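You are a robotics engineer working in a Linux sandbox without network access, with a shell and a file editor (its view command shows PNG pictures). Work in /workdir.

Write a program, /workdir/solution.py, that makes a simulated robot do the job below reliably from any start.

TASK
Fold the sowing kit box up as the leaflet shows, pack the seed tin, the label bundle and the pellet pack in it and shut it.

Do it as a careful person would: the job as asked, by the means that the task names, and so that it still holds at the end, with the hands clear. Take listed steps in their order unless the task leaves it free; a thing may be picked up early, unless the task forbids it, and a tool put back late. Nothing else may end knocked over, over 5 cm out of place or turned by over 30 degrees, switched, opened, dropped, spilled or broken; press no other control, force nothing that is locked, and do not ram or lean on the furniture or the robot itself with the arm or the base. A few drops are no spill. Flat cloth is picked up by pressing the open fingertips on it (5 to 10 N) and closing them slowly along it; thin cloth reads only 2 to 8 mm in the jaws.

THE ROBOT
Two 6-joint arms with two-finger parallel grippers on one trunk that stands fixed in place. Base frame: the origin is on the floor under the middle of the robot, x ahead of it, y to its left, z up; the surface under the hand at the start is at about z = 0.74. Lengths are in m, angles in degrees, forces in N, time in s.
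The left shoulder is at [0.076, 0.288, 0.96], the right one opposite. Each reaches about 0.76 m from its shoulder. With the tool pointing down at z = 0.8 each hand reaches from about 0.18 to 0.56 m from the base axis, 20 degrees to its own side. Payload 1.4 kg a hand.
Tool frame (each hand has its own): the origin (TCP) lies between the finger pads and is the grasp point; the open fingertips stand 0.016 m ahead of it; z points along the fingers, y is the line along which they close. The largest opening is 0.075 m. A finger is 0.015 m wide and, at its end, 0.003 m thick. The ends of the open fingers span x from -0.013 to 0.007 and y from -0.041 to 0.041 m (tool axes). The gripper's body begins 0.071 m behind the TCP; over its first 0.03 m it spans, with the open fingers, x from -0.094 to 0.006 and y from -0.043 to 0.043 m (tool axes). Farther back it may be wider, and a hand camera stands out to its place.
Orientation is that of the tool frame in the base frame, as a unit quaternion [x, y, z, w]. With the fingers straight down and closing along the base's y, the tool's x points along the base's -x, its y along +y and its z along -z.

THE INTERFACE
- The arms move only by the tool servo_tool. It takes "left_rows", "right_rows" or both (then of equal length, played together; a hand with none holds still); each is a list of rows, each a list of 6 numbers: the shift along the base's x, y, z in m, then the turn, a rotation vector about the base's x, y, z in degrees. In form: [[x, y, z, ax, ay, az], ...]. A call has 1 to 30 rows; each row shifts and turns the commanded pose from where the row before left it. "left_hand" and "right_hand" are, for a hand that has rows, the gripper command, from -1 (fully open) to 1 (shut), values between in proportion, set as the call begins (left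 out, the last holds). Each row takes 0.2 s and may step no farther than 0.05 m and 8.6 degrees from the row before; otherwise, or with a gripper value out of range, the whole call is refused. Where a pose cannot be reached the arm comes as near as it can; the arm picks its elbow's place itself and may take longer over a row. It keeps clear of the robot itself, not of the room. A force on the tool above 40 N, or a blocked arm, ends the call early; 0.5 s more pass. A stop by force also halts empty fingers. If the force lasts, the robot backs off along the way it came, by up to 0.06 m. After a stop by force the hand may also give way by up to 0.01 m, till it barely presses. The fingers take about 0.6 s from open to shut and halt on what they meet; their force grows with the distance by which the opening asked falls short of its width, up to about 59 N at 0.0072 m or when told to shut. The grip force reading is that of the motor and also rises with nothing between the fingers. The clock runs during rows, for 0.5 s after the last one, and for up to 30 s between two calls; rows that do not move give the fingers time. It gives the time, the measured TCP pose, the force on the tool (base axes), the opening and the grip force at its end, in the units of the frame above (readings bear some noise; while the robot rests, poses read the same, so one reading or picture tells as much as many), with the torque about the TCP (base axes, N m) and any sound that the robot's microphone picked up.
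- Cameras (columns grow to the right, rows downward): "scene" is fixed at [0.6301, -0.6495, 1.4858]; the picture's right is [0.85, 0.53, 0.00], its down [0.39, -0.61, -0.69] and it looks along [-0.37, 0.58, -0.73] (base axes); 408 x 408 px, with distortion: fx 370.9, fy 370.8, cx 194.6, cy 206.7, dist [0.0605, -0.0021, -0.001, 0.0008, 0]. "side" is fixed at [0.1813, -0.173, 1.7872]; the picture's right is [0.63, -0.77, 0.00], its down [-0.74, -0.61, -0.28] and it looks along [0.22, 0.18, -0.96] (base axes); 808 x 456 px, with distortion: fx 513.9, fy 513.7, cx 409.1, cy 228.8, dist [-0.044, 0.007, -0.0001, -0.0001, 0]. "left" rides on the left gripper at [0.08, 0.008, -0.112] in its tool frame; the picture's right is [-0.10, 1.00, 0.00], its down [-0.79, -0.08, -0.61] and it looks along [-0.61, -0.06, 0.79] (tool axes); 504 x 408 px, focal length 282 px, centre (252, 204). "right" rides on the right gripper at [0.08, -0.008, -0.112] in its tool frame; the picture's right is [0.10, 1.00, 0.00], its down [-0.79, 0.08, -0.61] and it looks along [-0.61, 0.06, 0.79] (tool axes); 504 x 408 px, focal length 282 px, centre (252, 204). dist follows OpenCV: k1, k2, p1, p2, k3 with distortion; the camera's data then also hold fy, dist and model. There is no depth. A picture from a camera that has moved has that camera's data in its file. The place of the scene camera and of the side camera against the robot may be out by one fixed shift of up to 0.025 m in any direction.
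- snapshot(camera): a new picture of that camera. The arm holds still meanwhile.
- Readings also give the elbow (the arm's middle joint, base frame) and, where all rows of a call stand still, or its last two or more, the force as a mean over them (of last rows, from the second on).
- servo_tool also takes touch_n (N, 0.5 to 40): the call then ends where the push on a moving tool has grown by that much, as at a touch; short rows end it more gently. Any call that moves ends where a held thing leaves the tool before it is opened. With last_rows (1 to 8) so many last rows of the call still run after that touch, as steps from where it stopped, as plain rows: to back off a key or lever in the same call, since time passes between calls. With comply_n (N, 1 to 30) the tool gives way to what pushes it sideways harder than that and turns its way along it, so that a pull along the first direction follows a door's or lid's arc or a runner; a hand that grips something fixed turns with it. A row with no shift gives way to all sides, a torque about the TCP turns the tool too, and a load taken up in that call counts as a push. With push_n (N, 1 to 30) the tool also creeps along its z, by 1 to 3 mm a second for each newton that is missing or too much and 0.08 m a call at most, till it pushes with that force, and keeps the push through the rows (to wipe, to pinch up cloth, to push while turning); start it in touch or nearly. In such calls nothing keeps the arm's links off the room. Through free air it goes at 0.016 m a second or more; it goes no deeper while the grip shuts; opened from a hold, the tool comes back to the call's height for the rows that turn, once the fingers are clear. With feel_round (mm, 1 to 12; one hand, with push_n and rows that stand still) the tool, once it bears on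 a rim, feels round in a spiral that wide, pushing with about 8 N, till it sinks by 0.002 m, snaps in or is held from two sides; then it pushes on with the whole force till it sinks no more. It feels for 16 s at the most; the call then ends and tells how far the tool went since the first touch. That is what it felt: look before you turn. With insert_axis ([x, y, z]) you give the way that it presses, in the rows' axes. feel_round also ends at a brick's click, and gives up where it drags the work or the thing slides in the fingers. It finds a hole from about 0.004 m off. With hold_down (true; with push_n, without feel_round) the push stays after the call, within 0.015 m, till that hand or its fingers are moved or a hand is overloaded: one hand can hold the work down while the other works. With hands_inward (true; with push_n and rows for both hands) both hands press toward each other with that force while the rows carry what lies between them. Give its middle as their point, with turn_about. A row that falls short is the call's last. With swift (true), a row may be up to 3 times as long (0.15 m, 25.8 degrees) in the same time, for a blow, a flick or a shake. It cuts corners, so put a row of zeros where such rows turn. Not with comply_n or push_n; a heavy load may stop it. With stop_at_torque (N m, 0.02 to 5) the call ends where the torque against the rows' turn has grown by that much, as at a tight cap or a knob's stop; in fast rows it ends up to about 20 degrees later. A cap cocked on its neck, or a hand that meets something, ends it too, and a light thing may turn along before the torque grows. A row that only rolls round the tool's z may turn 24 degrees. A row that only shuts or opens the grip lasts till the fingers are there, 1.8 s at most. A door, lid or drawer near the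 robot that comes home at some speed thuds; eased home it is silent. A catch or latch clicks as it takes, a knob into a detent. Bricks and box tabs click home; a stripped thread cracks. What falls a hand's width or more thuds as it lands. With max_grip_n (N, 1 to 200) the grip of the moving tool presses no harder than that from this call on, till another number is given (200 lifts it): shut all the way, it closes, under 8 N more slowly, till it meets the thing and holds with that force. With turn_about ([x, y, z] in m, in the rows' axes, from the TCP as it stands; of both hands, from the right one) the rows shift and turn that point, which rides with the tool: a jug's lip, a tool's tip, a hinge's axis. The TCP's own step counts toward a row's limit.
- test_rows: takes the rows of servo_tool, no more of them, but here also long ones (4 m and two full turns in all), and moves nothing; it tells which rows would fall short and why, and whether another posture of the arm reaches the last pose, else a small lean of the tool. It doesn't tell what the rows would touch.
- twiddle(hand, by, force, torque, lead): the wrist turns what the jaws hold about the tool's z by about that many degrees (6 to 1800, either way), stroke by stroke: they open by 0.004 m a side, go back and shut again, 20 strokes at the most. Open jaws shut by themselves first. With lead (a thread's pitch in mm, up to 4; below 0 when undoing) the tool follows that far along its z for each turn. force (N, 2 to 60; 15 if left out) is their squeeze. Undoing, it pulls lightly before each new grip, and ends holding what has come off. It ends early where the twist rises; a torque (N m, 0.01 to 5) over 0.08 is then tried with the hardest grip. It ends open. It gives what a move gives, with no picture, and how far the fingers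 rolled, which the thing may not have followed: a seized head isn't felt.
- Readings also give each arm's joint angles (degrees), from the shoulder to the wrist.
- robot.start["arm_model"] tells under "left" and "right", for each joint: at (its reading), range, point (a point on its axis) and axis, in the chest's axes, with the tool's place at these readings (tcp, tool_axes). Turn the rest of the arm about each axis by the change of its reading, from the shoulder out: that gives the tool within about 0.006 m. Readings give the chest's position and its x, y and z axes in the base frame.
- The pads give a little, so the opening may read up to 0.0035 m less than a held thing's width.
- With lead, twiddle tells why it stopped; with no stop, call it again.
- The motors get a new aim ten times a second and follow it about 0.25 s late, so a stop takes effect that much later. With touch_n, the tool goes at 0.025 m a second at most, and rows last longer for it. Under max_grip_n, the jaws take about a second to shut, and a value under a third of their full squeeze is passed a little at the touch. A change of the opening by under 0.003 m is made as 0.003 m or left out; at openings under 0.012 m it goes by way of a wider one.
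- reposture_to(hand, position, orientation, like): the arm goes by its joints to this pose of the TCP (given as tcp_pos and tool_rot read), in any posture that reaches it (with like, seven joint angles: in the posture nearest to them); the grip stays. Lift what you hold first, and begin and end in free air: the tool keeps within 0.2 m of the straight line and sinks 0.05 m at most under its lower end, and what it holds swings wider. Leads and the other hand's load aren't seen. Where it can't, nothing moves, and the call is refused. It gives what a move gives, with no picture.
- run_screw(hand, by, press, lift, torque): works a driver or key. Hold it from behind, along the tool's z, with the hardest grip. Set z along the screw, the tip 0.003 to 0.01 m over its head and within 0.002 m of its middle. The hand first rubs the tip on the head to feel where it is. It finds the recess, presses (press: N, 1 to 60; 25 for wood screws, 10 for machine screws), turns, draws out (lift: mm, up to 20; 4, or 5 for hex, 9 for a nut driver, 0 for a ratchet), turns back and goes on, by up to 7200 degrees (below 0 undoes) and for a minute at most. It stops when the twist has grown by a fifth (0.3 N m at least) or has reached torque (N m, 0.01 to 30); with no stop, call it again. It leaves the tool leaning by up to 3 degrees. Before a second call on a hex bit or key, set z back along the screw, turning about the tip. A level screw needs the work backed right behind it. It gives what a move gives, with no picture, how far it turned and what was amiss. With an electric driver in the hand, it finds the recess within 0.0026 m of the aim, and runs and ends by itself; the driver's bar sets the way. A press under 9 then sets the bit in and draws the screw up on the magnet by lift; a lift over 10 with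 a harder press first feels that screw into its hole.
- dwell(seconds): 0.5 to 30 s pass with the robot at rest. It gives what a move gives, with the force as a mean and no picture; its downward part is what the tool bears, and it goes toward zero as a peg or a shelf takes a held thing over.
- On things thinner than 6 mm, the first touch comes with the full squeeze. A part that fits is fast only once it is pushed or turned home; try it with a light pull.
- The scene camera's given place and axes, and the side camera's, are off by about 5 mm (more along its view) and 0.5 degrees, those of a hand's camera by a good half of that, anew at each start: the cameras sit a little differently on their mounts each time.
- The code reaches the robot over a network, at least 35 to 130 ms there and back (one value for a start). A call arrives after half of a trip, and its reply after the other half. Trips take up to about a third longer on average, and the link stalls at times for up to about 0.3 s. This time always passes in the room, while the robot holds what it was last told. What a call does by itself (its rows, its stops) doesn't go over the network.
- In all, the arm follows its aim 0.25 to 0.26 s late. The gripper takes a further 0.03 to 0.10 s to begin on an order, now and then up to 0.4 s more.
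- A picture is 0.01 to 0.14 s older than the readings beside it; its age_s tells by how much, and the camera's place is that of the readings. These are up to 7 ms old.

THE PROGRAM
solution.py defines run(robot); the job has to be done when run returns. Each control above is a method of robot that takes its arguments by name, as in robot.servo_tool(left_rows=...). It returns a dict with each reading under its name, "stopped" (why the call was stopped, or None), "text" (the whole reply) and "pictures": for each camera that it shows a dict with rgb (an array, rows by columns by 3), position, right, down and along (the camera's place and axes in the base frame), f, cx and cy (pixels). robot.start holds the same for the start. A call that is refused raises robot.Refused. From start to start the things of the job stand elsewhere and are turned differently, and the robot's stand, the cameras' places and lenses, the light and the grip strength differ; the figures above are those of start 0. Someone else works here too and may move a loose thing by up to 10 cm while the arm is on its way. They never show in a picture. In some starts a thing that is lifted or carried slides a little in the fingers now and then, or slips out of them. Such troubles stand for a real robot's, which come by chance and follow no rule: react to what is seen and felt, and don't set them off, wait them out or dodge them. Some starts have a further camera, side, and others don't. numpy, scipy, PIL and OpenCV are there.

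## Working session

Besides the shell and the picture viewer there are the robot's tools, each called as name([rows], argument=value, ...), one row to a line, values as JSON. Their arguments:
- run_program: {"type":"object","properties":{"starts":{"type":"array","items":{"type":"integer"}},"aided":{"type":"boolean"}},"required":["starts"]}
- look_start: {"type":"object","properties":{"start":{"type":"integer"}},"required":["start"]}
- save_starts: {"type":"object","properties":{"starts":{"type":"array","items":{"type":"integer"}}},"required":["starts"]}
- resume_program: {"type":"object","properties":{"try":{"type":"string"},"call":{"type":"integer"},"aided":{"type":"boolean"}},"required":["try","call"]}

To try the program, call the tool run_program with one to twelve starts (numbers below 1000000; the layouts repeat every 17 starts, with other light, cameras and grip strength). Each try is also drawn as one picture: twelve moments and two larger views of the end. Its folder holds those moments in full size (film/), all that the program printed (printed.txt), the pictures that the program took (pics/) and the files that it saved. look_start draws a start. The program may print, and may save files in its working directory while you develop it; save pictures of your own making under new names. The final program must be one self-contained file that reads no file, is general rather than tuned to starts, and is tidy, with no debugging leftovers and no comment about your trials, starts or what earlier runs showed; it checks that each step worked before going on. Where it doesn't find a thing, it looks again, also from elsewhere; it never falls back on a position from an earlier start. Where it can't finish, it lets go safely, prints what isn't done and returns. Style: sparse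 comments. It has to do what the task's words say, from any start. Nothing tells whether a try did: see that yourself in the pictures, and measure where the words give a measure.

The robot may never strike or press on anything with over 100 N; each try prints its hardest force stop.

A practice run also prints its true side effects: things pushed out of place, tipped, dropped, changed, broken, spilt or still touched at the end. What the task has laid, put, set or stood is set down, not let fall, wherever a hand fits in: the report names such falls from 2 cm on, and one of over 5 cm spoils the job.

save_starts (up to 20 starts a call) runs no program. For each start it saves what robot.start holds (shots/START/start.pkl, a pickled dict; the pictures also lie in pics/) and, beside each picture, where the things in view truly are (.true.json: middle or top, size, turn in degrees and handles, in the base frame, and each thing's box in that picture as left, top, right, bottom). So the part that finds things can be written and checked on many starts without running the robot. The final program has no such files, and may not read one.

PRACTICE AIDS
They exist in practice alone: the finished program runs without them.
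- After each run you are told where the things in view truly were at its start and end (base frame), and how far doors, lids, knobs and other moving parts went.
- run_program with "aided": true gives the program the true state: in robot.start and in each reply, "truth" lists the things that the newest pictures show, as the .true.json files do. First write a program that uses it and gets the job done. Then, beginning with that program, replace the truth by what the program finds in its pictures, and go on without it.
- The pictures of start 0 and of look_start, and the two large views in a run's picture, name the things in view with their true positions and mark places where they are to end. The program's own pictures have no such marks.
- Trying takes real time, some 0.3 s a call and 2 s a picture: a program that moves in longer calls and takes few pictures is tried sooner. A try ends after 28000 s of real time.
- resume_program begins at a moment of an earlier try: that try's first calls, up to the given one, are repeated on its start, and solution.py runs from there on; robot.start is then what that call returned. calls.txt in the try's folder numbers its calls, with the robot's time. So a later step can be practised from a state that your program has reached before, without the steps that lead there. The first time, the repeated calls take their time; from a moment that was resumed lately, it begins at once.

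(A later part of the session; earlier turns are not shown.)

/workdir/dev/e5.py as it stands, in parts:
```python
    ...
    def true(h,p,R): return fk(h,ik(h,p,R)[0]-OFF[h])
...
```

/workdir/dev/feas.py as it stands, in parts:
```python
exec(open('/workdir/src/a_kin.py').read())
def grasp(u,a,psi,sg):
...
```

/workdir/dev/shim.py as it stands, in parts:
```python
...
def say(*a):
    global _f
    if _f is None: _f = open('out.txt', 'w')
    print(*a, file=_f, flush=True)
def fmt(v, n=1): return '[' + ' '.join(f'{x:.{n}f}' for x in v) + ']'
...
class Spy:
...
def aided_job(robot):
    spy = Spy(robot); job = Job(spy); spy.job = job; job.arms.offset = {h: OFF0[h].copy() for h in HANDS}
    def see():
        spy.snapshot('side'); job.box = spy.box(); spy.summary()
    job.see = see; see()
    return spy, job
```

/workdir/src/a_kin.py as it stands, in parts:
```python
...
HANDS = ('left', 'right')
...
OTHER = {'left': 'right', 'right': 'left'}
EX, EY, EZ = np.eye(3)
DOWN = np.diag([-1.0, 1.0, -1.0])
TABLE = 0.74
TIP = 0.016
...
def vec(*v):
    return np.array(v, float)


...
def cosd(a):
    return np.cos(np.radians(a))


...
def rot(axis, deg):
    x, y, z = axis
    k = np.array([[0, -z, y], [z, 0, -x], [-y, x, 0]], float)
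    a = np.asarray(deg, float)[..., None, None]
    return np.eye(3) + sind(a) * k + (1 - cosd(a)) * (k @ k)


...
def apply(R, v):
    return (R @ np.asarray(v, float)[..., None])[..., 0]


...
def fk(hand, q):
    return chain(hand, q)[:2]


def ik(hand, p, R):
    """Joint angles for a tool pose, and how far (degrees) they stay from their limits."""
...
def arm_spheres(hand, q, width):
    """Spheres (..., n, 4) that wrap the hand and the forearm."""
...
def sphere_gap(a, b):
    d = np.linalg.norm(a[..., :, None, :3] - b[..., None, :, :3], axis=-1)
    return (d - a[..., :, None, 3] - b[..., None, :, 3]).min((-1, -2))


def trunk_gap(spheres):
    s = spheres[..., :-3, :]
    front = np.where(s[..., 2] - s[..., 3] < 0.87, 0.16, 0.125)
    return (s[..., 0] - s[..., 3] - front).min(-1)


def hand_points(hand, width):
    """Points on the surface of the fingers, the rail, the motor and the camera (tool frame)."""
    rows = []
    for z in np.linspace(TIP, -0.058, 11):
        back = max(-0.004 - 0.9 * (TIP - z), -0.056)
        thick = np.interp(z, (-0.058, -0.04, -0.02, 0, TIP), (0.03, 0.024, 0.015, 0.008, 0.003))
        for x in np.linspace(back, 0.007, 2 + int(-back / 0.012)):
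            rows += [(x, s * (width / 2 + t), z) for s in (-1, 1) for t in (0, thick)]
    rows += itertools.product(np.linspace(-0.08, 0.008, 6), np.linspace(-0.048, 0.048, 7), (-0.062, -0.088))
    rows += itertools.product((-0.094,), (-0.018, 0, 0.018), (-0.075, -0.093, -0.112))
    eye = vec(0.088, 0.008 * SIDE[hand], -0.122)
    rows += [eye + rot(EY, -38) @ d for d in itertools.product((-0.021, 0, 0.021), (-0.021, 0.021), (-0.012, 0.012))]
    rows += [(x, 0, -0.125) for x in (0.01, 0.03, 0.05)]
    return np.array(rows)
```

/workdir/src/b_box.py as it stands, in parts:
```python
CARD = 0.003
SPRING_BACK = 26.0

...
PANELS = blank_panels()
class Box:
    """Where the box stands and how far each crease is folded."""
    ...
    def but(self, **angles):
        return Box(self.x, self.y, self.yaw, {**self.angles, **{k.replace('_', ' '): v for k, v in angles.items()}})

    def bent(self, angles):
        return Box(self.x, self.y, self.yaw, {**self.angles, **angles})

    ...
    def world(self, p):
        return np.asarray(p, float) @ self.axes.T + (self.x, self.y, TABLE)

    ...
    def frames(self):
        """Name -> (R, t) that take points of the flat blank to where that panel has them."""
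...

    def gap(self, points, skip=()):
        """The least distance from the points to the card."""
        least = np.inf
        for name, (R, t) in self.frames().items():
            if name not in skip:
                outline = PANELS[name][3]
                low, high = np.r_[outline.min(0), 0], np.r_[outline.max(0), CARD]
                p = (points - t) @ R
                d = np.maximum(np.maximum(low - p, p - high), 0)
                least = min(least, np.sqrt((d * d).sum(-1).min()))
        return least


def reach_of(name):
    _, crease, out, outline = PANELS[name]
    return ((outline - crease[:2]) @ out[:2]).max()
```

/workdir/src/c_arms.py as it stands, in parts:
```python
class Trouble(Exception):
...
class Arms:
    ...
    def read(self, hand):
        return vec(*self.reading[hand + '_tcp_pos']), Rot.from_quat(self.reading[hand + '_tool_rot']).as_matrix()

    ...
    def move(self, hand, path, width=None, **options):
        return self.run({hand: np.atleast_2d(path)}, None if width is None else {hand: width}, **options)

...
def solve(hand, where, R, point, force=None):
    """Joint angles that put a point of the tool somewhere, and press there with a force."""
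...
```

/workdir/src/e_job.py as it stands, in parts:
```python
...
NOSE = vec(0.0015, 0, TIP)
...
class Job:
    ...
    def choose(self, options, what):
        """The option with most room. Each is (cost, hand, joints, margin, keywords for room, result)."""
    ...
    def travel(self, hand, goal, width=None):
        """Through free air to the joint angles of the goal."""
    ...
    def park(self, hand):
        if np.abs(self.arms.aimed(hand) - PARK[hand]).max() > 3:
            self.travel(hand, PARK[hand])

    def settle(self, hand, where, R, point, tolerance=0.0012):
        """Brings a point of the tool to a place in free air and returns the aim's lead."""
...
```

```bash
cd /workdir; cat src/e_job.py dev/shim.py dev/t1.py dev/dry.py
```

```text
PARK = {'left': vec(15, 0, 100, 60, 0, 0), 'right': vec(-15, 0, 100, 60, 0, 0)}
NOSE = vec(0.0015, 0, TIP)


def astride(out, roll, lean, flip):
    """Tool axes with the jaws across a crease: rolled about it and leant along it."""
    along = np.cross(out, EZ)
    z = -EZ * cosd(lean) + along * sind(lean)
    return rot(along, roll) @ np.c_[np.cross(flip * out, z), flip * out, z]


def low_corner(R):
    return 0.0015 + np.clip(-R[2, 0] * 0.05, -0.0055, 0.0055)


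class Job:
    def __init__(self, robot):
        self.arms = Arms(robot)
        self.box = None

    def room(self, hand, q, width, box=None, skip=(), other=None, tip=0.012):
        """How much room a path leaves, in degrees or in steps of 2 mm."""
        q = np.atleast_2d(q)
        p, R = fk(hand, q)
        spheres = arm_spheres(hand, q, width)
        other = self.arms.spheres(OTHER[hand]) if other is None else other
        gaps = [trunk_gap(spheres).min(), sphere_gap(spheres, other).min(),
                (spheres[:, 18:, 2] - spheres[:, 18:, 3]).min() - TABLE]
        shape = hand_points(hand, width)
        points = p[:, None] + shape @ np.swapaxes(R, 1, 2)
        clear = shape[:, 2] < TIP - tip
        slope = (points[:, clear, 2] - TABLE) / np.clip((TIP - shape[clear, 2]) / 0.1, 0.12, 1)
        gaps.append(slope.min())
        if box is not None:
            gaps.append(3 * (box.gap(points[:, clear], skip) - 0.002))
        return min(gaps) * 500

    def choose(self, options, what):
        """The option with most room. Each is (cost, hand, joints, margin, keywords for room, result)."""
        best, result = -np.inf, None
        for cost, hand, q, margin, keywords, value in sorted(options, key=lambda o: o[0] - min(o[3], 20)):
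            if min(margin, 20) - cost <= best or margin < 2:
                continue
            room = min(margin, 20, self.room(hand, q, **keywords))
            if room > 0 and room - cost > best:
                best, result = room - cost, value
        if result is None:
            raise Trouble(f'no way to reach {what}')
        return result

    def travel(self, hand, goal, width=None):
        """Through free air to the joint angles of the goal."""
        arms = self.arms
        start = arms.aimed(hand)
        opening = max(arms.width(hand), width or 0)

        def lifted(q, height):
            p, R = fk(hand, q)
            up, margin = ik(hand, p + vec(0, 0, height), R)
            return up if margin > 1 else np.clip(q + vec(0, -150, 0, 0, 0, 0) * height, *LIMITS.T)

        best = None
        for height, via in itertools.product((0, 0.04, 0.08, 0.14), ([], [PARK[hand]])):
            knots = [start, lifted(start, height), *via, lifted(goal, height), goal]
            path = np.vstack([np.linspace(a, b, int(np.abs(b - a).max() / 5) + 2)[1:] for a, b in zip(knots, knots[1:])])
            score = min(self.room(hand, path, opening, self.box, tip=-0.1), 12) - 0.03 * len(path)
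            if best is None or score > best[0]:
                best = score, path
        if not arms.move(hand, best[1], width, step=0.045, turn=8, max_grip_n=200):
            raise Trouble('an arm was stopped on its way')

    def park(self, hand):
        if np.abs(self.arms.aimed(hand) - PARK[hand]).max() > 3:
            self.travel(hand, PARK[hand])

    def settle(self, hand, where, R, point, tolerance=0.0012):
        """Brings a point of the tool to a place in free air and returns the aim's lead."""
        lead = np.zeros(3)
        for _ in range(4):
            self.arms.move(hand, solve(hand, where + lead, R, point), step=0.015)
            error = where - self.arms.point(hand, point)
            if np.linalg.norm(error[:2]) < tolerance:
                break
            lead[:2] += 0.7 * error[:2]
        return lead

    def plan_ratchet(self, name, spots):
        _, crease, out, _ = PANELS[name]
        along, box, length = np.cross(out, EZ), self.box, reach_of(name)
        options = []
        for hand, flip, lean, spot, top in itertools.product(HANDS, (1, -1), (-30, -20, -10, 0, 10, 20, 30), spots, (52, 45)):
            R = box.axes @ astride(out, np.linspace(-4, top, 5), lean, flip)
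            point = vec(low_corner(R[0]), -flip * length / 2, TIP)
            q, margin = ik(hand, box.world(crease + spot * along + vec(0, 0, CARD / 2)) - R @ point, R)
            keywords = dict(width=length, box=box, skip=[n for n in PANELS if abs(box.angles[n]) < 12 or n == name],
                            other=arm_spheres(OTHER[hand], PARK[OTHER[hand]], WIDE))
            cost = 0.25 * abs(lean) + 0.6 * (52 - top) + 30 * abs(spot - spots[0])
            options.append((cost, hand, q, margin.min(), keywords, (hand, flip, lean, spot, top)))
        return self.choose(options, 'the ' + name)

    def ratchet(self, name, bend, spots):
        """Folds a flap that lies on the table: one fingertip holds the crease down, the other lifts the edge."""
        arms, box = self.arms, self.box
        _, crease, out, _ = PANELS[name]
        length = reach_of(name)
        hand, flip, lean, spot, top = self.plan_ratchet(name, spots)
        say('ratchet', name, hand, flip, lean, spot, top)
        self.park(OTHER[hand])
        angle = box.angles[name]
        corner = low_corner(box.axes @ astride(out, 0, lean, flip))

        def axes(roll):
            return box.axes @ astride(out, roll, lean, flip)

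        def pad(width):
            return vec(corner, -flip * (width / 2 + 0.001), TIP)

        def at(place, roll, width, press=0.0):
            return solve(hand, place, axes(roll), pad(width), -press * EZ)

        def anchor():
            return np.r_[arms.point(hand, pad(arms.width(hand)))[:2], TABLE + CARD]

        outward = box.axes @ out
        width = min(length + 0.018, WIDE)
        place = box.world(crease + spot * np.cross(out, EZ) - 0.009 * out + vec(0, 0, CARD / 2))
        self.travel(hand, at(place + 0.07 * EZ, 0, width), width)
        while angle < 42:
            level = -np.degrees((CARD + 0.001) / width) if angle < 5 else 0
            press, squeeze = (22, 16) if angle < 5 else (18, 12)
            place = place + self.settle(hand, place + 0.007 * EZ, axes(level), pad(width))
            arms.move(hand, at(place, level, width, 2), step=0.004)
            place = anchor()
            arms.move(hand, at(place, level, width, press), step=0.012)
            expected = length * cosd(angle) + 0.006
            arms.move(hand, at(place, level, expected, press), 0, step=0.002, max_grip_n=squeeze)
            held = arms.jaws(hand, 0, squeeze, wait=2)
            say('  shut', round(held * 1e3, 1), 'expected', round(expected * 1e3, 1))
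            if held > 0.02:
                place, rolls = anchor(), np.arange(top, level, -2.5)[::-1]
                arms.move(hand, [at(place, a, held - 0.007 * a / top, press) for a in rolls])
                angle = 0.7 * (angle + top - 22)
                arms.move(hand, at(anchor(), top, width, 5), width, step=0.003, max_grip_n=200)
            else:
                angle = 50
                arms.move(hand, at(anchor(), 0, width, 5), width, step=0.004, max_grip_n=200)
            place = anchor() - 0.006 * outward
            arms.move(hand, [at(place + 0.01 * EZ, a, width) for a in np.linspace(top * (held > 0.02), 0, 9)])
        hinge = place + 0.005 * outward - CARD / 2 * EZ
        depth = 0.013

        def turned(roll, press):
            return solve(hand, hinge + depth * rot(np.cross(outward, EZ), roll) @ EZ, axes(roll), vec(corner, 0, TIP), -press * EZ)

        arms.move(hand, at(hinge + depth * EZ, 0, width), step=0.01)
        arms.move(hand, turned(0, 0), 0, step=0.004, max_grip_n=15)
        arms.jaws(hand, 0, 30, wait=2)
        arms.move(hand, turned(0, 6))
        for a0, a1 in ((0, 20), (20, 30), (30, 40), (40, 50), (50, 58)):
            if a1 > top + 7: break
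            arms.move(hand, [turned(a, 8) for a in np.linspace(a0, a1, 5)[1:]])
            q = arms.joints(hand); p, R, J, A = chain(hand, q)
            JJ = np.r_[np.cross(A, hinge - J).T, A.T]
            say('   wrench', fmt(np.linalg.solve(JJ.T, STIFFNESS * np.radians(arms.aimed(hand) - q))[3:] @ box.axes, 2))
            roll = a1
        arms.move(hand, [turned(a, 3) for a in np.linspace(roll, 0, 12)])
        arms.move(hand, at(hinge + depth * EZ - 0.008 * outward, 0, 0.05), 0.05, step=0.003, max_grip_n=200)
        arms.move(hand, at(hinge + 0.07 * EZ - 0.008 * outward, 0, 0.05), step=0.012)
        box.angles[name] = angle


import pickle
from PIL import Image
np.set_printoptions(precision=4, suppress=True, linewidth=170)
OFF0 = {'left': np.array([-0.6, -0.09, 0.01, -0.27, 2.12, -2.8]), 'right': np.array([0.29, 0.12, 0.14, 0.64, -1.96, -2.59])}
_f = None
def say(*a):
    global _f
    if _f is None: _f = open('out.txt', 'w')
    print(*a, file=_f, flush=True)
def fmt(v, n=1): return '[' + ' '.join(f'{x:.{n}f}' for x in v) + ']'
SHORT = {n: ''.join(w[0] for w in n.split()).upper() for n in PANELS}
class Spy:
    def __init__(s, robot):
        s.robot = robot; s.start = robot.start; s.Refused = robot.Refused; s.n = 0; s.truth = {}; s.job = None; s.log = []; s.last = robot.start; s.verbose = True; s.note(robot.start); s.prev = ''
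    def note(s, r):
        t = r.get('truth')
        if t: s.fresh = {x['name'].replace('sowing kit box ', ''): x for x in t}; s.truth.update(s.fresh)
    def box(s):
        b = s.truth['sowing kit box']; c = b['centre']
        A = [(PANELS[k][1][:2], np.array(s.fresh[k]['pivot'][:2]) - c[:2]) for k in ('left side', 'right side', 'back wall', 'front wall') if k in s.fresh]
        y2 = np.degrees(np.arctan2(sum(a[0] * b[1] - a[1] * b[0] for a, b in A), sum(a @ b for a, b in A))) if A else b['yaw']
        return Box(c[0], c[1], b['yaw'] + 0.5 * np.clip(wrap(y2 - b['yaw']), -1, 1), {n: s.truth[n]['now'] if n in s.truth and n != 'base' else 0.0 for n in PANELS})
    def state(s):
        if 'sowing kit box' not in s.truth: return ''
        b = s.box(); t = s.truth['sowing kit box']['tilt']
        return f'box {b.x*1e3:.0f} {b.y*1e3:.0f} {b.yaw:.1f}' + (f' tilt{t}' if t else ''), {SHORT[n]: round(a) for n, a in b.angles.items()}
    def servo_tool(s, **k):
        r = s.robot.servo_tool(**k); s.n += 1; s.note(r); s.last = r
        odd = [f'{k}: {str(v)[:110]}' for k, v in r.items() if k not in s.start and 'joints allow' not in k and 'mean force' not in k and 'so far' not in k]
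        if s.verbose or odd:
            o = f'#{s.n}'; st = s.state()
            for h in HANDS:
                if h + '_rows' in k and s.job:
                    a = s.job.arms; a.reading = r; b = s.box() if st else s.job.box
                    o += f" {h[0].upper()}{fmt(b.local(a.point(h, NOSE)) * 1e3, 0) if b else ''} w{r[h + '_width'] * 1e3:.0f} f{fmt(-np.array(r[h + '_force']) @ (b.axes if b else np.eye(3)), 0)}"
            if st:
                if s.prev:
                    o += ' ' + ' '.join(f'{n}={a}' for n, a in st[1].items() if a != s.prev[1][n]) + (' ' + st[0] if st[0] != s.prev[0] else '')
                s.prev = st
            say(o, *odd)
        return r
    def snapshot(s, camera):
        r = s.robot.snapshot(camera=camera); s.n += 1; s.note(r); return r
    def photo(s, camera, name):
        r = s.snapshot(camera); Image.fromarray(r['pictures'][camera]['rgb']).save(name + '.png')
        s.log.append((camera, name, {k: v for k, v in {**s.last, **r}.items() if k != 'text'})); pickle.dump(s.log, open('log.pkl', 'wb'))
    def __getattr__(s, k): return getattr(s.robot, k)
    def summary(s):
        st = s.state(); say('==', st[0], ' '.join(f'{n}={a}' for n, a in st[1].items() if a))
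def aided_job(robot):
    spy = Spy(robot); job = Job(spy); spy.job = job; job.arms.offset = {h: OFF0[h].copy() for h in HANDS}
    def see():
        spy.snapshot('side'); job.box = spy.box(); spy.summary()
    job.see = see; see()
    return spy, job
def run(robot):
    spy,job=aided_job(robot)
    job.park('right')
    for name in ('left side','right side'):
        job.ratchet(name,118,(0,-0.03,0.03));job.see()
    job.park('left');job.see()
import sys,pickle,json,glob,os
import numpy as np
from scipy.spatial.transform import Rotation as Rot
src=open('/workdir/solution.py').read()
s=int(sys.argv[1]) if len(sys.argv)>1 else 0
seen=set()
class Mock:
    class Refused(Exception): pass
    def __init__(m):
        m.start=pickle.load(open(f'/workdir/shots/{s}/start.pkl','rb'));th={}
        for f in glob.glob(f'/workdir/shots/{s}/pics/*.true.json'):
            for t in json.load(open(f))['things']: th[t['name']]=t
        m.start['truth']=list(th.values());m.r={k:v for k,v in m.start.items()};m.n=0
    def servo_tool(m,**k):
        m.n+=1;r=dict(m.r)
        for h in('left','right'):
            for row in k.get(h+'_rows',[]):
                assert np.linalg.norm(row[:3])<=0.05 and np.linalg.norm(row[3:])<=8.6
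                r[h+'_tcp_pos']=list(np.array(r[h+'_tcp_pos'])+row[:3])
                r[h+'_tool_rot']=list((Rot.from_rotvec(row[3:],degrees=True)*Rot.from_quat(r[h+'_tool_rot'])).as_quat())
                q,mg=G['ik'](h,np.array(r[h+'_tcp_pos']),Rot.from_quat(r[h+'_tool_rot']).as_matrix())
                if mg<0 and (m.n,h) not in seen: seen.add((m.n,h));print('row out of reach, call',m.n,h,np.round(q),round(mg,1))
            if h+'_hand' in k: r[h+'_width']=max((1-k[h+'_hand'])/2*0.075,0.0) if k[h+'_hand']<1 or k.get('max_grip_n',200)==200 else 0.045
        m.r=r;return r
    def snapshot(m,camera): m.n+=1;return {'stopped':None,'pictures':{camera:m.start['pictures'][camera]},'truth':m.start['truth']}
    def dwell(m,seconds): m.n+=1;return m.r
os.makedirs('/tmp/dry',exist_ok=True);os.chdir('/tmp/dry')
G={'__name__':'sol'};exec(compile(src,'solution.py','exec'),G);m=Mock();G['run'](m);print('dry ok, calls',m.n)
```

```bash
cd /workdir; ls pics runs/019_start0 runs/019_start0/film; ls start0/pics; cat start0/pics/000_side.true.json 2>/dev/null | head -c 200; python - <<'E'
import json
t=json.load(open('shots/0/pics/000_side.true.json'))
for x in t['things']: print({k:v for k,v in x.items() if k not in('box',)})
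E
```

```text
pics:
m.png
m1.png
m2.png

runs/019_start0:
calls.txt
film
film.png
out.txt
pics
printed.txt
solution.py

runs/019_start0/film:
00_0s.png
01_21s.png
02_33s.png
03_53s.png
04_69s.png
05_86s.png
06_99s.png
07_117s.png
08_136s.png
09_165s.png
10_184s.png
11_206s.png
000_left.json
000_left.png
000_right.json
000_right.png
000_scene.json
000_scene.png
000_side.json
000_side.png
{'name': 'sowing kit box', 'centre': [0.406, 0.093, 0.741], 'size': [0.163, 0.153, 0.003], 'yaw': 16.0, 'tilt': 0, 'foot_top_z': [0.74, 0.743]}
{'name': 'seed tin', 'centre': [0.613, -0.158, 0.75], 'size': [0.053, 0.053, 0.02], 'yaw': 118.0, 'tilt': 0, 'foot_top_z': [0.74, 0.76]}
{'name': 'sowing kit box inside', 'top': [0.406, 0.094, 0.743], 'size': [0.136, 0.116], 'yaw': 16.0}
{'name': 'label bundle', 'centre': [0.431, -0.2, 0.749], 'size': [0.1, 0.02, 0.018], 'yaw': -17.0, 'tilt': 0, 'foot_top_z': [0.74, 0.758]}
{'name': 'pellet pack', 'centre': [0.342, -0.332, 0.75], 'size': [0.07, 0.045, 0.02], 'yaw': -178.0, 'tilt': 0, 'foot_top_z': [0.74, 0.76]}
{'name': 'sowing kit box left side', 'centre': [0.305, 0.063, 0.741], 'moves': 'turns', 'axis': [-0.28, 0.96, 0.0], 'pivot': [0.328, 0.069, 0.741], 'now': -0.0, 'shut_open': [90.0, 0.0]}
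{'name': 'sowing kit box left back ear', 'centre': [0.277, 0.159, 0.741], 'handles': [[0.28, 0.181, 0.741]], 'moves': 'turns', 'axis': [0.96, 0.28, 0.0], 'pivot': [0.284, 0.133, 0.741], 'now': 0.0, 'shut_open': [90.0, 0.0]}
{'name': 'sowing kit box left front ear', 'centre': [0.334, -0.036, 0.741], 'handles': [[0.35, -0.055, 0.741]], 'moves': 'turns', 'axis': [-0.96, -0.28, 0.0], 'pivot': [0.325, -0.008, 0.741], 'now': -0.0, 'shut_open': [90.0, 0.0]}
{'name': 'sowing kit box back wall', 'centre': [0.378, 0.189, 0.741], 'moves': 'turns', 'axis': [0.96, 0.28, 0.0], 'pivot': [0.385, 0.166, 0.741], 'now': -0.0, 'shut_open': [90.0, 0.0]}
{'name': 'sowing kit box front wall', 'centre': [0.435, -0.004, 0.741], 'moves': 'turns', 'axis': [-0.96, -0.28, 0.0], 'pivot': [0.428, 0.019, 0.741], 'now': -0.0, 'shut_open': [90.0, 0.0]}
{'name': 'sowing kit box wall top', 'centre': [0.442, -0.03, 0.741], 'moves': 'turns', 'axis': [-0.96, -0.28, 0.0], 'pivot': [0.441, -0.027, 0.741], 'now': -0.0, 'shut_open': [90.0, 0.0]}
{'name': 'sowing kit box inner wall', 'centre': [0.45, -0.056, 0.741], 'handles': [[0.455, -0.071, 0.741]], 'moves': 'turns', 'axis': [-0.96, -0.28, 0.0], 'pivot': [0.443, -0.033, 0.741], 'now': 0.0, 'shut_open': [90.0, 0.0]}
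{'name': 'sowing kit box right side', 'centre': [0.508, 0.122, 0.741], 'moves': 'turns', 'axis': [0.28, -0.96, 0.0], 'pivot': [0.484, 0.116, 0.741], 'now': -0.0, 'shut_open': [90.0, 0.0]}
{'name': 'sowing kit box left lid wing', 'centre': [0.258, 0.257, 0.741], 'handles': [[0.242, 0.263, 0.741]], 'moves': 'turns', 'axis': [-0.28, 0.96, 0.0], 'pivot': [0.277, 0.259, 0.741], 'now': 0.0, 'shut_open': [90.0, 0.0]}
{'name': 'sowing kit box lid', 'centre': [0.351, 0.281, 0.741], 'moves': 'turns', 'axis': [0.96, 0.28, 0.0], 'pivot': [0.371, 0.212, 0.741], 'now': 0.0, 'shut_open': [90.0, 0.0]}
{'name': 'sowing kit box right back ear', 'centre': [0.479, 0.218, 0.741], 'handles': [[0.469, 0.237, 0.741]], 'moves': 'turns', 'axis': [0.96, 0.28, 0.0], 'pivot': [0.487, 0.193, 0.741], 'now': 0.0, 'shut_open': [90.0, 0.0]}
```

View /workdir/start0/pics/000_side.png

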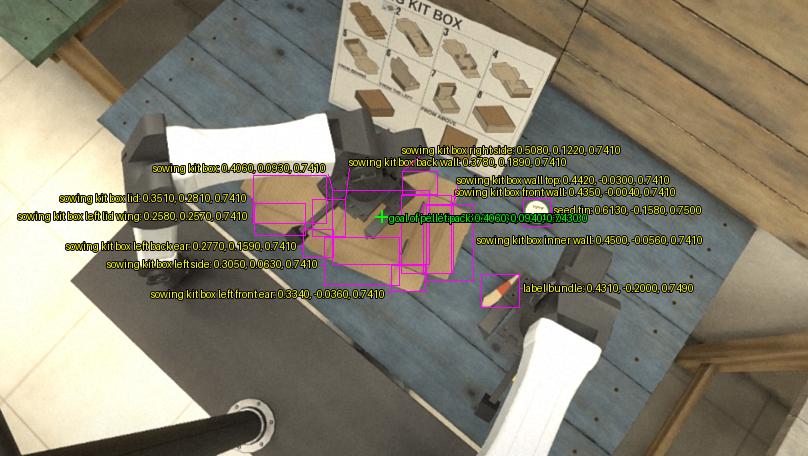

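View /workdir/runs/019_start0/film.png

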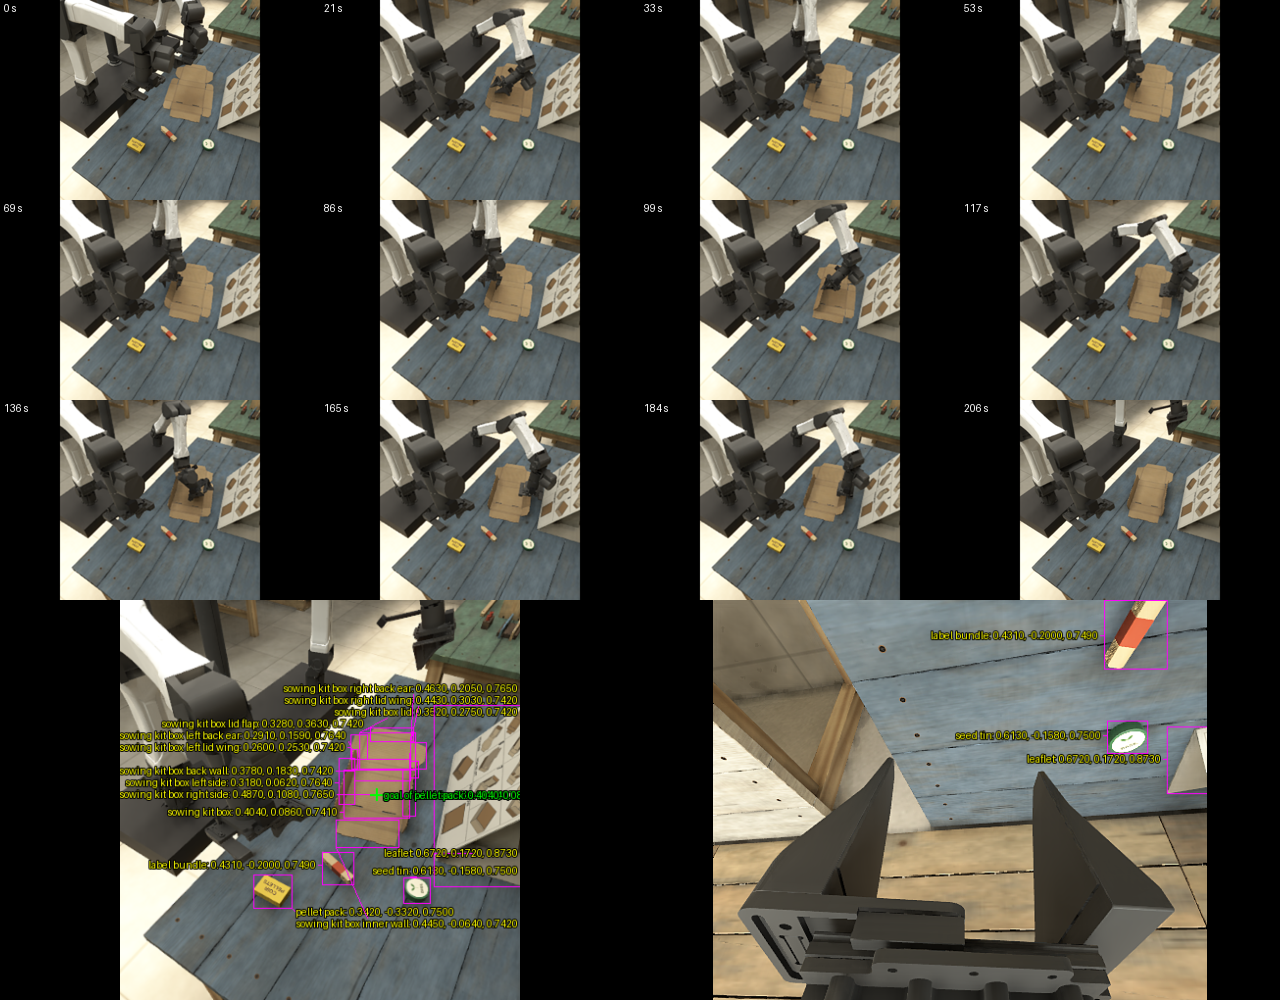

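```bash
cd /workdir; ./o | grep -v '^#[0-9]* [LR]\[[^]]*\] w[0-9]* f\[[^]]*\] *$' | head -100; cat dev/t2.py; ls runs/019_start0/pics | head; cat dev/mont.py
```

```text
== box 406 93 16.3 
ratchet left side left -1 -20 0 45
#8 L[-114 3 2] w67 f[-2 0 -22]  box 406 93 16.2
#9 L[-108 4 2] w52 f[0 1 -21]  box 403 92 16.9
  shut 52.5 expected 54.8
#12 L[-96 3 18] w43 f[3 1 -22] LS=47 box 403 92 16.7
#13 L[-106 2 29] w66 f[-0 -0 -5] LS=18
#14 L[-112 5 13] w66 f[0 -1 0]  box 404 92 16.7
#18 L[-106 5 4] w47 f[-0 0 -20]  box 402 92 16.1
  shut 47.0 expected 52.9
#21 L[-95 6 18] w42 f[3 -1 -18] LS=64
#22 L[-105 5 29] w66 f[-0 1 -4] LS=30
#23 L[-112 6 14] w66 f[-2 1 1]  box 404 92 16.1
#28 L[-105 12 4] w42 f[2 -0 -17]  box 402 91 16.0
  shut 41.1 expected 49.3
#31 L[-92 13 16] w38 f[1 -1 -18] LS=78
#32 L[-104 13 29] w67 f[0 1 -4] LS=37 box 403 91 16.1
#33 L[-110 15 13] w67 f[-1 1 0]  box 404 91 15.9
#39 L[-102 17 4] w41 f[0 -1 -20]  box 402 90 15.1
#40 L[-100 18 4] w30 f[-0 -1 -17] LS=52 box 402 90 15.2
#41 L[-89 17 4] w9 f[-0 -1 -18] LS=78 box 400 91 16.0
#42 L[-87 17 4] w3 f[-2 0 -15] LS=84 box 400 91 16.1
#43 L[-86 17 4] w3 f[-1 -1 -16]  box 399 91 16.1
  shut 3.3 expected 45.8
#44 L[-116 15 6] w67 f[1 -1 -6] LS=44 box 400 91 16.1
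#45 L[-109 17 13] w67 f[0 -1 1]  box 399 91 16.1
#47 L[-102 16 17] w28 f[1 -1 -1] LS=43 box 421 100 17.9
#48 L[-96 15 27] w10 f[1 -4 -11] LS=68 box 423 100 18.2
#49 L[-85 15 29] w2 f[0 -0 -9] LS=86 box 421 94 16.9
#51 L[-85 17 28] w2 f[0 -4 -12]  box 421 93 16.9
#52 L[-76 17 26] w2 f[-1 -2 -14] LS=106
   wrench [-0.09 0.00 0.14]
#53 L[-71 17 24] w2 f[-2 -2 -14] LS=116
   wrench [0.48 1.03 -0.40]
#54 L[-68 17 21] w2 f[-3 -3 -14] LS=126
   wrench [-0.42 -0.46 0.48]
#55 L[-65 18 18] w2 f[-7 1 -12] LS=137 LFE=-1 LBE=-1 box 416 91 16.8
   wrench [-0.21 -0.41 0.47]
#56 L[-81 16 29] w2 f[1 -3 -13] LS=92 box 403 87 16.8
#57 L[-98 23 14] w50 f[0 0 1] LS=72
== box 403 87 16.8 LS=72 LFE=-1 LBE=-1
ratchet right side left 1 0 -0.03 52
#67 L[103 28 -1] w53 f[-1 1 -21]  box 408 88 16.8
  shut 52.5 expected 54.8
#70 L[93 31 19] w43 f[2 1 -22] RS=54 box 406 87 16.8
#71 L[102 28 32] w67 f[-1 1 -5] RS=23
#73 L[111 26 14] w67 f[3 -3 -0]  box 406 88 16.7
#78 L[102 26 1] w48 f[1 -1 -17]  box 406 88 16.9
  shut 47.4 expected 51.5
#81 L[91 27 19] w40 f[1 -1 -20] FW=1 RS=78 box 405 87 16.8
#82 L[101 27 33] w67 f[-0 -1 -6] RS=38
#83 L[109 26 14] w67 f[0 -2 0]  box 404 87 16.9
#85 L[110 25 4] w67 f[0 -0 -2] FW=0
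#87 L[95 25 1] w39 f[-1 2 -18] FW=1 RS=46 box 406 87 16.9
#88 L[83 27 1] w11 f[3 -0 -19] RS=80
#89 L[82 27 1] w8 f[2 -0 -18] RS=85
  shut 7.8 expected 45.6
#91 L[111 27 3] w67 f[1 -0 -5] RS=45 box 405 87 16.9
#94 L[102 28 11] w31 f[-4 3 0] FW=0 RS=44 box 382 82 15.8
#95 L[84 29 19] w2 f[3 -3 -2] RS=88 box 393 84 16.8
#96 L[84 30 19] w2 f[1 -0 -2] RS=87
#98 L[77 29 18] w2 f[1 -1 -14] RS=107
   wrench [-1.26 -1.88 -0.68]
#99 L[74 30 17] w2 f[6 -1 -15] RS=117 box 393 84 16.2
   wrench [-1.48 -1.97 -1.18]
#100 L[71 29 15] w2 f[3 -1 -12] RS=129 box 397 85 16.0
   wrench [-0.63 -1.04 -0.78]
#101 L[68 30 13] w2 f[4 -2 -12] RS=139 RFE=-3 RBE=-3 box 401 85 15.7
   wrench [-0.41 -1.12 -0.79]
#102 L[66 30 12] w3 f[4 -0 -13] RS=145 RFE=-17 RBE=-17 box 402 86 15.2
   wrench [-0.11 -1.72 -0.81]
#103 L[82 31 20] w2 f[1 0 -4] BW=1 RS=91 RFE=-5 RBE=-5 box 404 86 15.1 tilt1
#104 L[95 29 15] w50 f[-1 1 1] BW=0 RS=80 box 404 86 15.2
== box 404 86 15.2 LS=72 LFE=-1 LBE=-1 RS=80 RFE=-5 RBE=-5
#107 L[42 296 243] w50 f[-2 -1 -1]  box 404 86 15.1
== box 404 86 15.1 LS=72 LFE=-1 LBE=-1 RS=80 RFE=-5 RBE=-5
def run(robot):
    spy,job=aided_job(robot);arms=job.arms;box=job.box;hand='left';flip=-1;lean=-20;out=-EX
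    corner=low_corner(box.axes@astride(out,0,lean,flip))
    pad=lambda w:vec(corner,-flip*(w/2+0.001),TIP)
    at=lambda place,roll,w,press:solve(hand,place,box.axes@astride(out,roll,lean,flip),pad(w),-press*EZ)
    anchor=lambda:np.r_[arms.point(hand,pad(arms.width(hand)))[:2],TABLE+CARD]
    now=28
    for top,hold in ((28,25),(45,1),(58,20)):
        place=anchor()
        arms.move(hand,[at(place,a,0.003,16) for a in np.linspace(now,top,15)],0,max_grip_n=35)
        spy.note(robot.dwell(seconds=hold));say(spy.truth['left side']['now'],arms.reading['left_ft_torque'])
        arms.move(hand,[at(place,a,0.003,14) for a in np.linspace(top,0,15)])
        for w in (0.02,0.04,0.055): arms.move(hand,at(place,0,w,14),w,step=0.003)
        spy.note(robot.dwell(seconds=5));say('rest',spy.truth['left side']['now'])
        place=anchor()
        arms.move(hand,at(place,0,0.003,14),0,step=0.003,max_grip_n=15);arms.jaws(hand,0,35);now=0
000_left.json
000_left.png
000_right.json
000_right.png
000_scene.json
000_scene.png
000_side.json
000_side.png
001_side.json
001_side.png
import sys
from PIL import Image, ImageDraw
def mont(files,out,cols=2,scale=1.0,crop=None):
    ims=[Image.open(f).convert('RGB') for f in files]
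    if crop: ims=[i.crop(crop) for i in ims]
    ims=[i.resize((int(i.width*scale),int(i.height*scale)),Image.LANCZOS) for i in ims]
    w=max(i.width for i in ims);h=max(i.height for i in ims)
    W=Image.new('RGB',(w*cols,h*((len(ims)+cols-1)//cols)))
    for k,i in enumerate(ims):
        ImageDraw.Draw(i).text((3,3),files[k].split('/')[-1],fill=(255,0,0))
        W.paste(i,((k%cols)*w,(k//cols)*h))
    W.save(out)
if __name__=='__main__':
    mont(sys.argv[4:],sys.argv[1],int(sys.argv[2]),float(sys.argv[3]))
```

```bash
cd /workdir; python - <<'E'
import re
s=open('src/b_box.py').read()
a=s.index('    def gap(self, points, skip=()):'); b=s.index('def reach_of')
s=s[:a]+'''    def gap(self, points, skip=()):
        """The least distance to the card from each set of points (..., n, 3)."""
        least = np.full(points.shape[:-2], np.inf)
        for name, (R, t) in self.frames().items():
            if name not in skip:
                outline = PANELS[name][3]
                low, high = np.r_[outline.min(0), 0], np.r_[outline.max(0), CARD]
                p = (points - t) @ R
                d = np.maximum(np.maximum(low - p, p - high), 0)
                least = np.minimum(least, np.sqrt((d * d).sum(-1).min(-1)))
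        return least

    def hinge(self, name):
        """A point on a crease and the axis about which it folds."""
        _, crease, out, _ = PANELS[name]
        R, t = self.frames()[name]
        return R @ crease + t, R @ np.cross(out, EZ)

    def spring(self, name, angle):
        """The moment that holds a crease at an angle, from where it rests now."""
        _, crease, out, outline = PANELS[name]
        edge = outline[np.abs((outline - crease[:2]) @ out[:2]) < 0.001]
        strain = min(angle - self.angles[name], 17.5 + 0.3 * max(angle, 25))
        return CREASE * np.ptp(edge, axis=0).max() * np.radians(strain)


def rest_after(angle):
    return max(0.7 * (angle - 25), 0)


'''+s[b:]
s=s.replace('SPRING_BACK = 26.0','CREASE = 2.9')
open('src/b_box.py','w').write(s)

s=open('src/e_job.py').read()
a=s.index('    def room('); b=s.index('    def choose(')
s=s[:a]+'''    def rooms(self, hand, q, width, box=None, skip=(), tip=0.012):
        """How much room each posture leaves to the trunk, the table and the card, in steps of 2 mm."""
        p, R = fk(hand, q)
        spheres = arm_spheres(hand, q, width)
        gap = np.minimum(trunk_gap(spheres), (spheres[..., 18:, 2] - spheres[..., 18:, 3]).min(-1) - TABLE)
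        shape = hand_points(hand, width)
        shape = shape[shape[:, 2] < TIP - tip]
        points = p[..., None, :] + shape @ np.swapaxes(R, -1, -2)
        gap = np.minimum(gap, ((points[..., 2] - TABLE) / np.clip((TIP - shape[:, 2]) / 0.1, 0.12, 1)).min(-1))
        if box is not None:
            gap = np.minimum(gap, 3 * (box.gap(points, skip) - 0.002))
        return gap * 500

    def room(self, hand, q, width, box=None, skip=(), other=None, tip=0.012):
        other = self.arms.spheres(OTHER[hand]) if other is None else other
        return min(self.rooms(hand, q, width, box, skip, tip).min(), 500 * sphere_gap(arm_spheres(hand, q, width), other).min())

'''+s[b:]
open('src/e_job.py','w').write(s)
E
cat > src/f_two.py <<'E'

    def stances(self, hand, spots, states, press):
        """Ways to press on the card with shut fingers: room, spheres, and what hold() needs."""
        R = leaning(*grid(range(0, 360, 45), (0, 15, 30, 42), range(0, 360, 30)))
        R = R[np.unique(np.round(R.reshape(-1, 9), 3) + 0.0, axis=0, return_index=True)[1]]
        corner = CORNERS[np.argmin(R[:, 2] @ CORNERS.T, axis=1)]
        found = []
        for rank, spot in enumerate(spots):
            place = self.box.world(vec(*spot, CARD))
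            q, margin = ik(hand, place - apply(R, corner), R)
            keep = np.flatnonzero(margin > 7)
            room = np.minimum(margin[keep] - 4, 20)
            for box in states:
                flat = [n for n in PANELS if abs(box.frames()[n][0][2, 2]) > 0.98 and box.hinge(n)[0][2] < TABLE + 0.01]
                room = np.minimum(room, self.rooms(hand, q[keep], 0, box, flat))
            for i, r in zip(keep, room):
                if r > 3:
                    found.append((r - rank - 8 * (1 + R[i, 2, 2]), q[i], (hand, place, R[i], corner[i], press)))
        return sorted(found, key=lambda f: -f[0])[:400]

    def pair(self, works, spots, states, press, what):
        """The best way for one hand to work while the other holds. Works are (score, hand, joints, width, result)."""
        best, result = 0, None
        holds = {}
        for score, hand, q, width, value in sorted(works, key=lambda w: -w[0])[:60]:
            other = OTHER[hand]
            if other not in holds:
                found = self.stances(other, spots, states, press)
                holds[other] = found, arm_spheres(other, np.array([f[1] for f in found]).reshape(-1, 6), 0)
            found, spheres = holds[other]
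            if not found or score <= best:
                continue
            gap = sphere_gap(arm_spheres(hand, q, width)[:, None], spheres[None]).min(0)
            total = np.minimum(np.minimum([f[0] for f in found], (gap - 0.015) * 400), score)
            i = np.argmax(total + 0.05 * np.array([f[0] for f in found]))
            if total[i] > best:
                best, result = total[i], (value, found[i][2])
        if result is None:
            raise Trouble(f'no way to reach {what} with both hands')
        say('pair', what, round(best, 1))
        return result

    def hold(self, hand, place, R, point, press):
        arms = self.arms
        self.travel(hand, solve(hand, place + 0.07 * EZ, R, point), 0)
        lead = self.settle(hand, place + 0.008 * EZ, R, point, 0.003)
        arms.move(hand, solve(hand, place + lead, R, point, -3 * EZ), step=0.004)
        place = np.r_[arms.point(hand, point)[:2], place[2]]
        arms.move(hand, solve(hand, place, R, point, -press * EZ), step=0.012)
        self.holder = hand, place, R, point, press
        self.held_at = arms.point(hand, point)

    def let_go(self):
        hand, place, R, point, _ = self.holder
        self.holder = None
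        place = np.r_[self.arms.point(hand, point)[:2], place[2]]
        self.arms.move(hand, [solve(hand, place + h * EZ, R, point) for h in (0, 0.02, 0.07)], step=0.02)

    def slid(self):
        hand, _, _, point, _ = self.holder
        return (self.arms.point(hand, point) - self.held_at) * (1, 1, 0)

    def follow(self, hand, places, R, point, forces, stops, width=None, **options):
        """Leads a point of the tool along places on the box, while the other hand takes up the push."""
        arms = self.arms
        lead = np.zeros(3)
        other, place, axes, corner, press = self.holder
        for first, last in zip(stops, stops[1:]):
            shift = self.slid()
            part = range(first + 1, last + 1)
            paths = {hand: [solve(hand, places[i] + shift + lead, R[i], point[i], forces[i]) for i in part],
                     other: [solve(other, place, axes, corner, -press * EZ - 0.6 * forces[i] * (1, 1, 0)) for i in part]}
            if not arms.run(paths, None if width is None else {hand: width[last]}, step=0.012, **options):
                raise Trouble('an arm was stopped')
            error = places[last] + self.slid() - arms.point(hand, point[last])
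            say('   at', last, 'err', fmt(error @ self.box.axes * 1e3), 'slid', fmt(self.slid() @ self.box.axes * 1e3), 'ff', fmt(forces[last] @ self.box.axes))
            lead = np.clip(lead + 0.5 * error, -0.008, 0.008)

    def touching(self, box, name, spot, R, shape):
        """Where the tool must be to touch the outer face of a panel with its nose over a spot; and the point that touches."""
        _, crease, out, outline = PANELS[name]
        axes, t = box.frames()[name]
        local = axes.T @ R
        p = np.r_[spot, 0] - local @ shape[0]
        points = p[:, None] + shape @ np.swapaxes(local, 1, 2)
        over = ((points[..., :2] > outline.min(0) - 0.001) & (points[..., :2] < outline.max(0) + 0.001)).all(-1)
        depth = np.where(over, points[..., 2], -1)
        p[:, 2] -= depth.max(1)
        weight = np.exp((depth - depth.max(1, keepdims=True)) / 0.0005)
        return p @ axes.T + t, (weight @ shape) / weight.sum(1, keepdims=True)

    def pushing(self, box, creases, place):
        """The force at a place that holds these creases as the box has them."""
        levers = [np.cross(axis, place - point) for point, axis in map(box.hinge, creases)]
        moments = [self.box.spring(n, box.angles[n]) for n in creases]
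        return np.linalg.lstsq(np.r_[levers, 0.006 * np.eye(3)], np.r_[moments, 0, 0, 0], rcond=None)[0]

    def fold_ear(self, name, bend, spots):
        box, arms = self.box, self.arms
        side, crease, out, _ = PANELS[name]
        spot = vec(np.sign(crease[0]) * 0.109, crease[1] + 0.043 * out[1])
        angles = np.linspace(box.angles[name], bend, 16)
        states = [box.bent({name: a, side: box.angles[side] + 7 * cosd(a) * a / 100}) for a in angles]
        way = np.sign(box.hinge(name)[1][2])
        azimuth, tilt, spin, turn = grid(range(0, 360, 45), (0, 15, 30, 42), range(0, 360, 30), (0, 0.5, 0.8))
        works = []
        for hand in HANDS:
            shape = finger_points(0)
            keep = np.arange(len(spin))
            score = np.full(len(spin), 20.0)
            cost = 2 * turn + 0.05 * tilt
            joints = np.zeros((len(spin), 6, 6))
            for k, (a, state) in enumerate(list(zip(angles, states))[::3]):
                R = leaning(azimuth[keep], tilt[keep], spin[keep] + way * turn[keep] * a)
                p, point = self.touching(state, name, spot, R, shape)
                joints[keep, k], margin = ik(hand, p, R)
                ok = margin > 4
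                keep, margin, point = keep[ok], margin[ok], point[ok]
                room = self.rooms(hand, joints[keep, k], 0, state, [name], tip=-1)
                score[keep] = np.minimum(score[keep], np.minimum(margin, room))
                cost[keep] += 60 * np.linalg.norm(point - shape[0], axis=1)
                keep = keep[score[keep] > 2]
            works += [(score[i] + 8 - cost[i], hand, joints[i], 0, (hand, i)) for i in keep]
        (hand, i), stance = self.pair(works, spots, states[::5], 20, 'the ' + name)
        say(name, hand, azimuth[i], tilt[i], spin[i], turn[i], 'hold', stance[0], fmt(box.local(stance[1]) * 1e3), fmt(-stance[2][:, 2], 2))
        R = leaning(azimuth[i], tilt[i], spin[i] + way * turn[i] * angles)
        p, point = map(np.concatenate, zip(*[self.touching(s, name, spot, r[None], shape) for s, r in zip(states, R)]))
        places = p + apply(R, point)
        forces = [self.pushing(s, [name], c) for s, c in zip(states, places)]
        if self.holder and (self.holder[0] == hand or sphere_gap(arm_spheres(hand, ik(hand, p, R)[0], 0), arms.spheres(self.holder[0])).min() < 0.03):
            self.let_go()
        if not self.holder:
            self.park(hand)
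            self.hold(*stance)
        start = places[0] - 0.014 * box.frames()[name][0][:, 2]
        self.travel(hand, solve(hand, start + 0.05 * EZ, R[0], point[0]), 0)
        arms.move(hand, solve(hand, start, R[0], point[0]), step=0.015)
        self.follow(hand, places, R, point, forces, (0, 8, 13, 15))
        rest = rest_after(bend)
        back = np.flatnonzero(angles > rest - 25)[::-1]
        path = [solve(hand, places[k], R[k], point[k]) for k in back]
        arms.move(hand, path + [solve(hand, places[back[-1]] + 0.05 * EZ, R[back[-1]], point[back[-1]])], step=0.02)
        box.angles[name] = rest
E
python - <<'E'
s=open('/workdir/src/e_job.py').read()
s=s.replace('''def low_corner(R):''','''def grid(*values):
    return np.array(list(itertools.product(*values)), float).T


def leaning(azimuth, tilt, spin):
    """Tool axes with the fingers down and the hand leant toward an azimuth."""
    return rot(EZ, azimuth) @ rot(EY, tilt) @ rot(EZ, spin - azimuth) @ DOWN


def low_corner(R):''')
s=s.replace("NOSE = vec(0.0015, 0, TIP)\n","NOSE = vec(0.0015, 0, TIP)\nCORNERS = np.array([NOSE + (x, y, 0) for x in (-0.0055, 0.0055) for y in (-0.003, 0.003)])\n")
s=s.replace("        self.box = None\n","        self.box = None\n        self.holder = None\n",1)
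open('/workdir/src/e_job.py','w').write(s)
s=open('/workdir/src/a_kin.py').read()
a=s.index('def hand_points'); b=s.index('    rows += itertools.product(np.linspace(-0.08')
s=s[:a]+'''def finger_points(width, levels=25):
    """Points on the fingers' edges (tool frame); the first lies midway between their tips."""
    rows = [(0.0015, 0, TIP)]
    for z in np.linspace(TIP, -0.058, levels):
        back = max(-0.004 - 0.9 * (TIP - z), -0.056)
        thick = np.interp(z, (-0.058, -0.04, -0.02, 0, TIP), (0.03, 0.024, 0.015, 0.008, 0.003))
        for x in np.linspace(back, 0.007, 2 + int(-back / 0.02)):
            rows += [(x, s * (width / 2 + t), z) for s in (-1, 1) for t in (0, thick)]
    return np.array(rows)


def hand_points(hand, width):
    """Points on the surface of the fingers, the rail, the motor and the camera (tool frame)."""
    rows = list(finger_points(width, 11)[1:])
'''+s[b:]
open('/workdir/src/a_kin.py','w').write(s)
E
cat > dev/t3.py <<'E'
def run(robot):
    spy,job=aided_job(robot)
    if MOCK: job.box=Box(.404,.086,15.1).but(left_side=72,right_side=80)
    for name in ('left front ear','right front ear'):
        job.fold_ear(name,145,[(0,0.06),(0,0.1),(0,0.15),(0,0.2)])
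        if not MOCK: job.see()
    for name in ('left back ear','right back ear'):
        job.fold_ear(name,145,[(0,-0.1),(0,-0.15)])
        if not MOCK: job.see()
    job.let_go();job.park('left');job.park('right');job.see()
E
sed -i "s/G={'__name__':'sol'}/G={'__name__':'sol','MOCK':True}/" dev/dry.py; sed -i "s/^_f = None/_f = None\nMOCK = globals().get('MOCK', False)/" dev/shim.py
time ./mk dev/t3.py; grep -v '^#' /tmp/dry/out.txt
```

```text
dry ok, calls 46
== box 406 93 16.3 
pair the left front ear 20.0
left front ear right 270.0 30.0 300.0 0.0 hold left [-0.0 60.0 3.0] [-0.00 -0.00 1.00]
   at 8 err [-2.7 -14.5 -6.2] slid [0.2 -7.1 0.0] ff [0.5 1.9 0.2]
   at 13 err [23.4 -4.3 3.4] slid [9.6 -11.1 0.0] ff [-1.4 2.3 -0.6]
   at 15 err [15.6 4.6 6.5] slid [12.4 -10.0 0.0] ff [-2.1 1.8 -1.1]
pair the right front ear 19.3
right front ear right 270.0 42.0 120.0 0.0 hold left [-0.0 60.0 3.0] [0.00 0.26 0.97]
   at 8 err [7.2 -13.2 -1.9] slid [3.7 -5.3 0.0] ff [-0.4 1.5 0.1]
   at 13 err [-19.1 -4.9 -8.0] slid [-4.3 -5.6 0.0] ff [1.4 2.2 -0.4]
   at 15 err [-13.0 0.9 -5.4] slid [-9.2 -3.4 0.0] ff [2.3 1.8 -0.7]
pair the left back ear 19.7
left back ear left 90.0 15.0 60.0 0.0 hold right [-0.0 -100.0 3.0] [-0.00 -0.26 0.97]
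   at 8 err [-7.4 13.5 -4.0] slid [-1.6 5.9 0.0] ff [0.4 -1.7 0.1]
   at 13 err [20.2 2.3 -0.8] slid [8.2 8.2 0.0] ff [-1.4 -2.3 -0.6]
   at 15 err [12.1 -5.5 2.0] slid [12.4 7.1 0.0] ff [-2.2 -1.9 -1.1]
pair the right back ear 19.7
right back ear left 135.0 30.0 60.0 0.0 hold right [-0.0 -100.0 3.0] [-0.00 -0.26 0.97]
   at 8 err [-5.0 7.1 -3.5] slid [3.5 6.7 0.0] ff [-0.5 -1.9 0.1]
   at 13 err [-17.4 4.6 -6.5] slid [-6.3 6.8 0.0] ff [1.3 -2.1 -0.4]
   at 15 err [-18.3 2.7 -6.0] slid [-12.9 6.5 0.0] ff [2.6 -2.1 -0.9]
== box 406 93 16.3 
real	0m7.405s
user	0m7.774s
sys	0m0.538s
```

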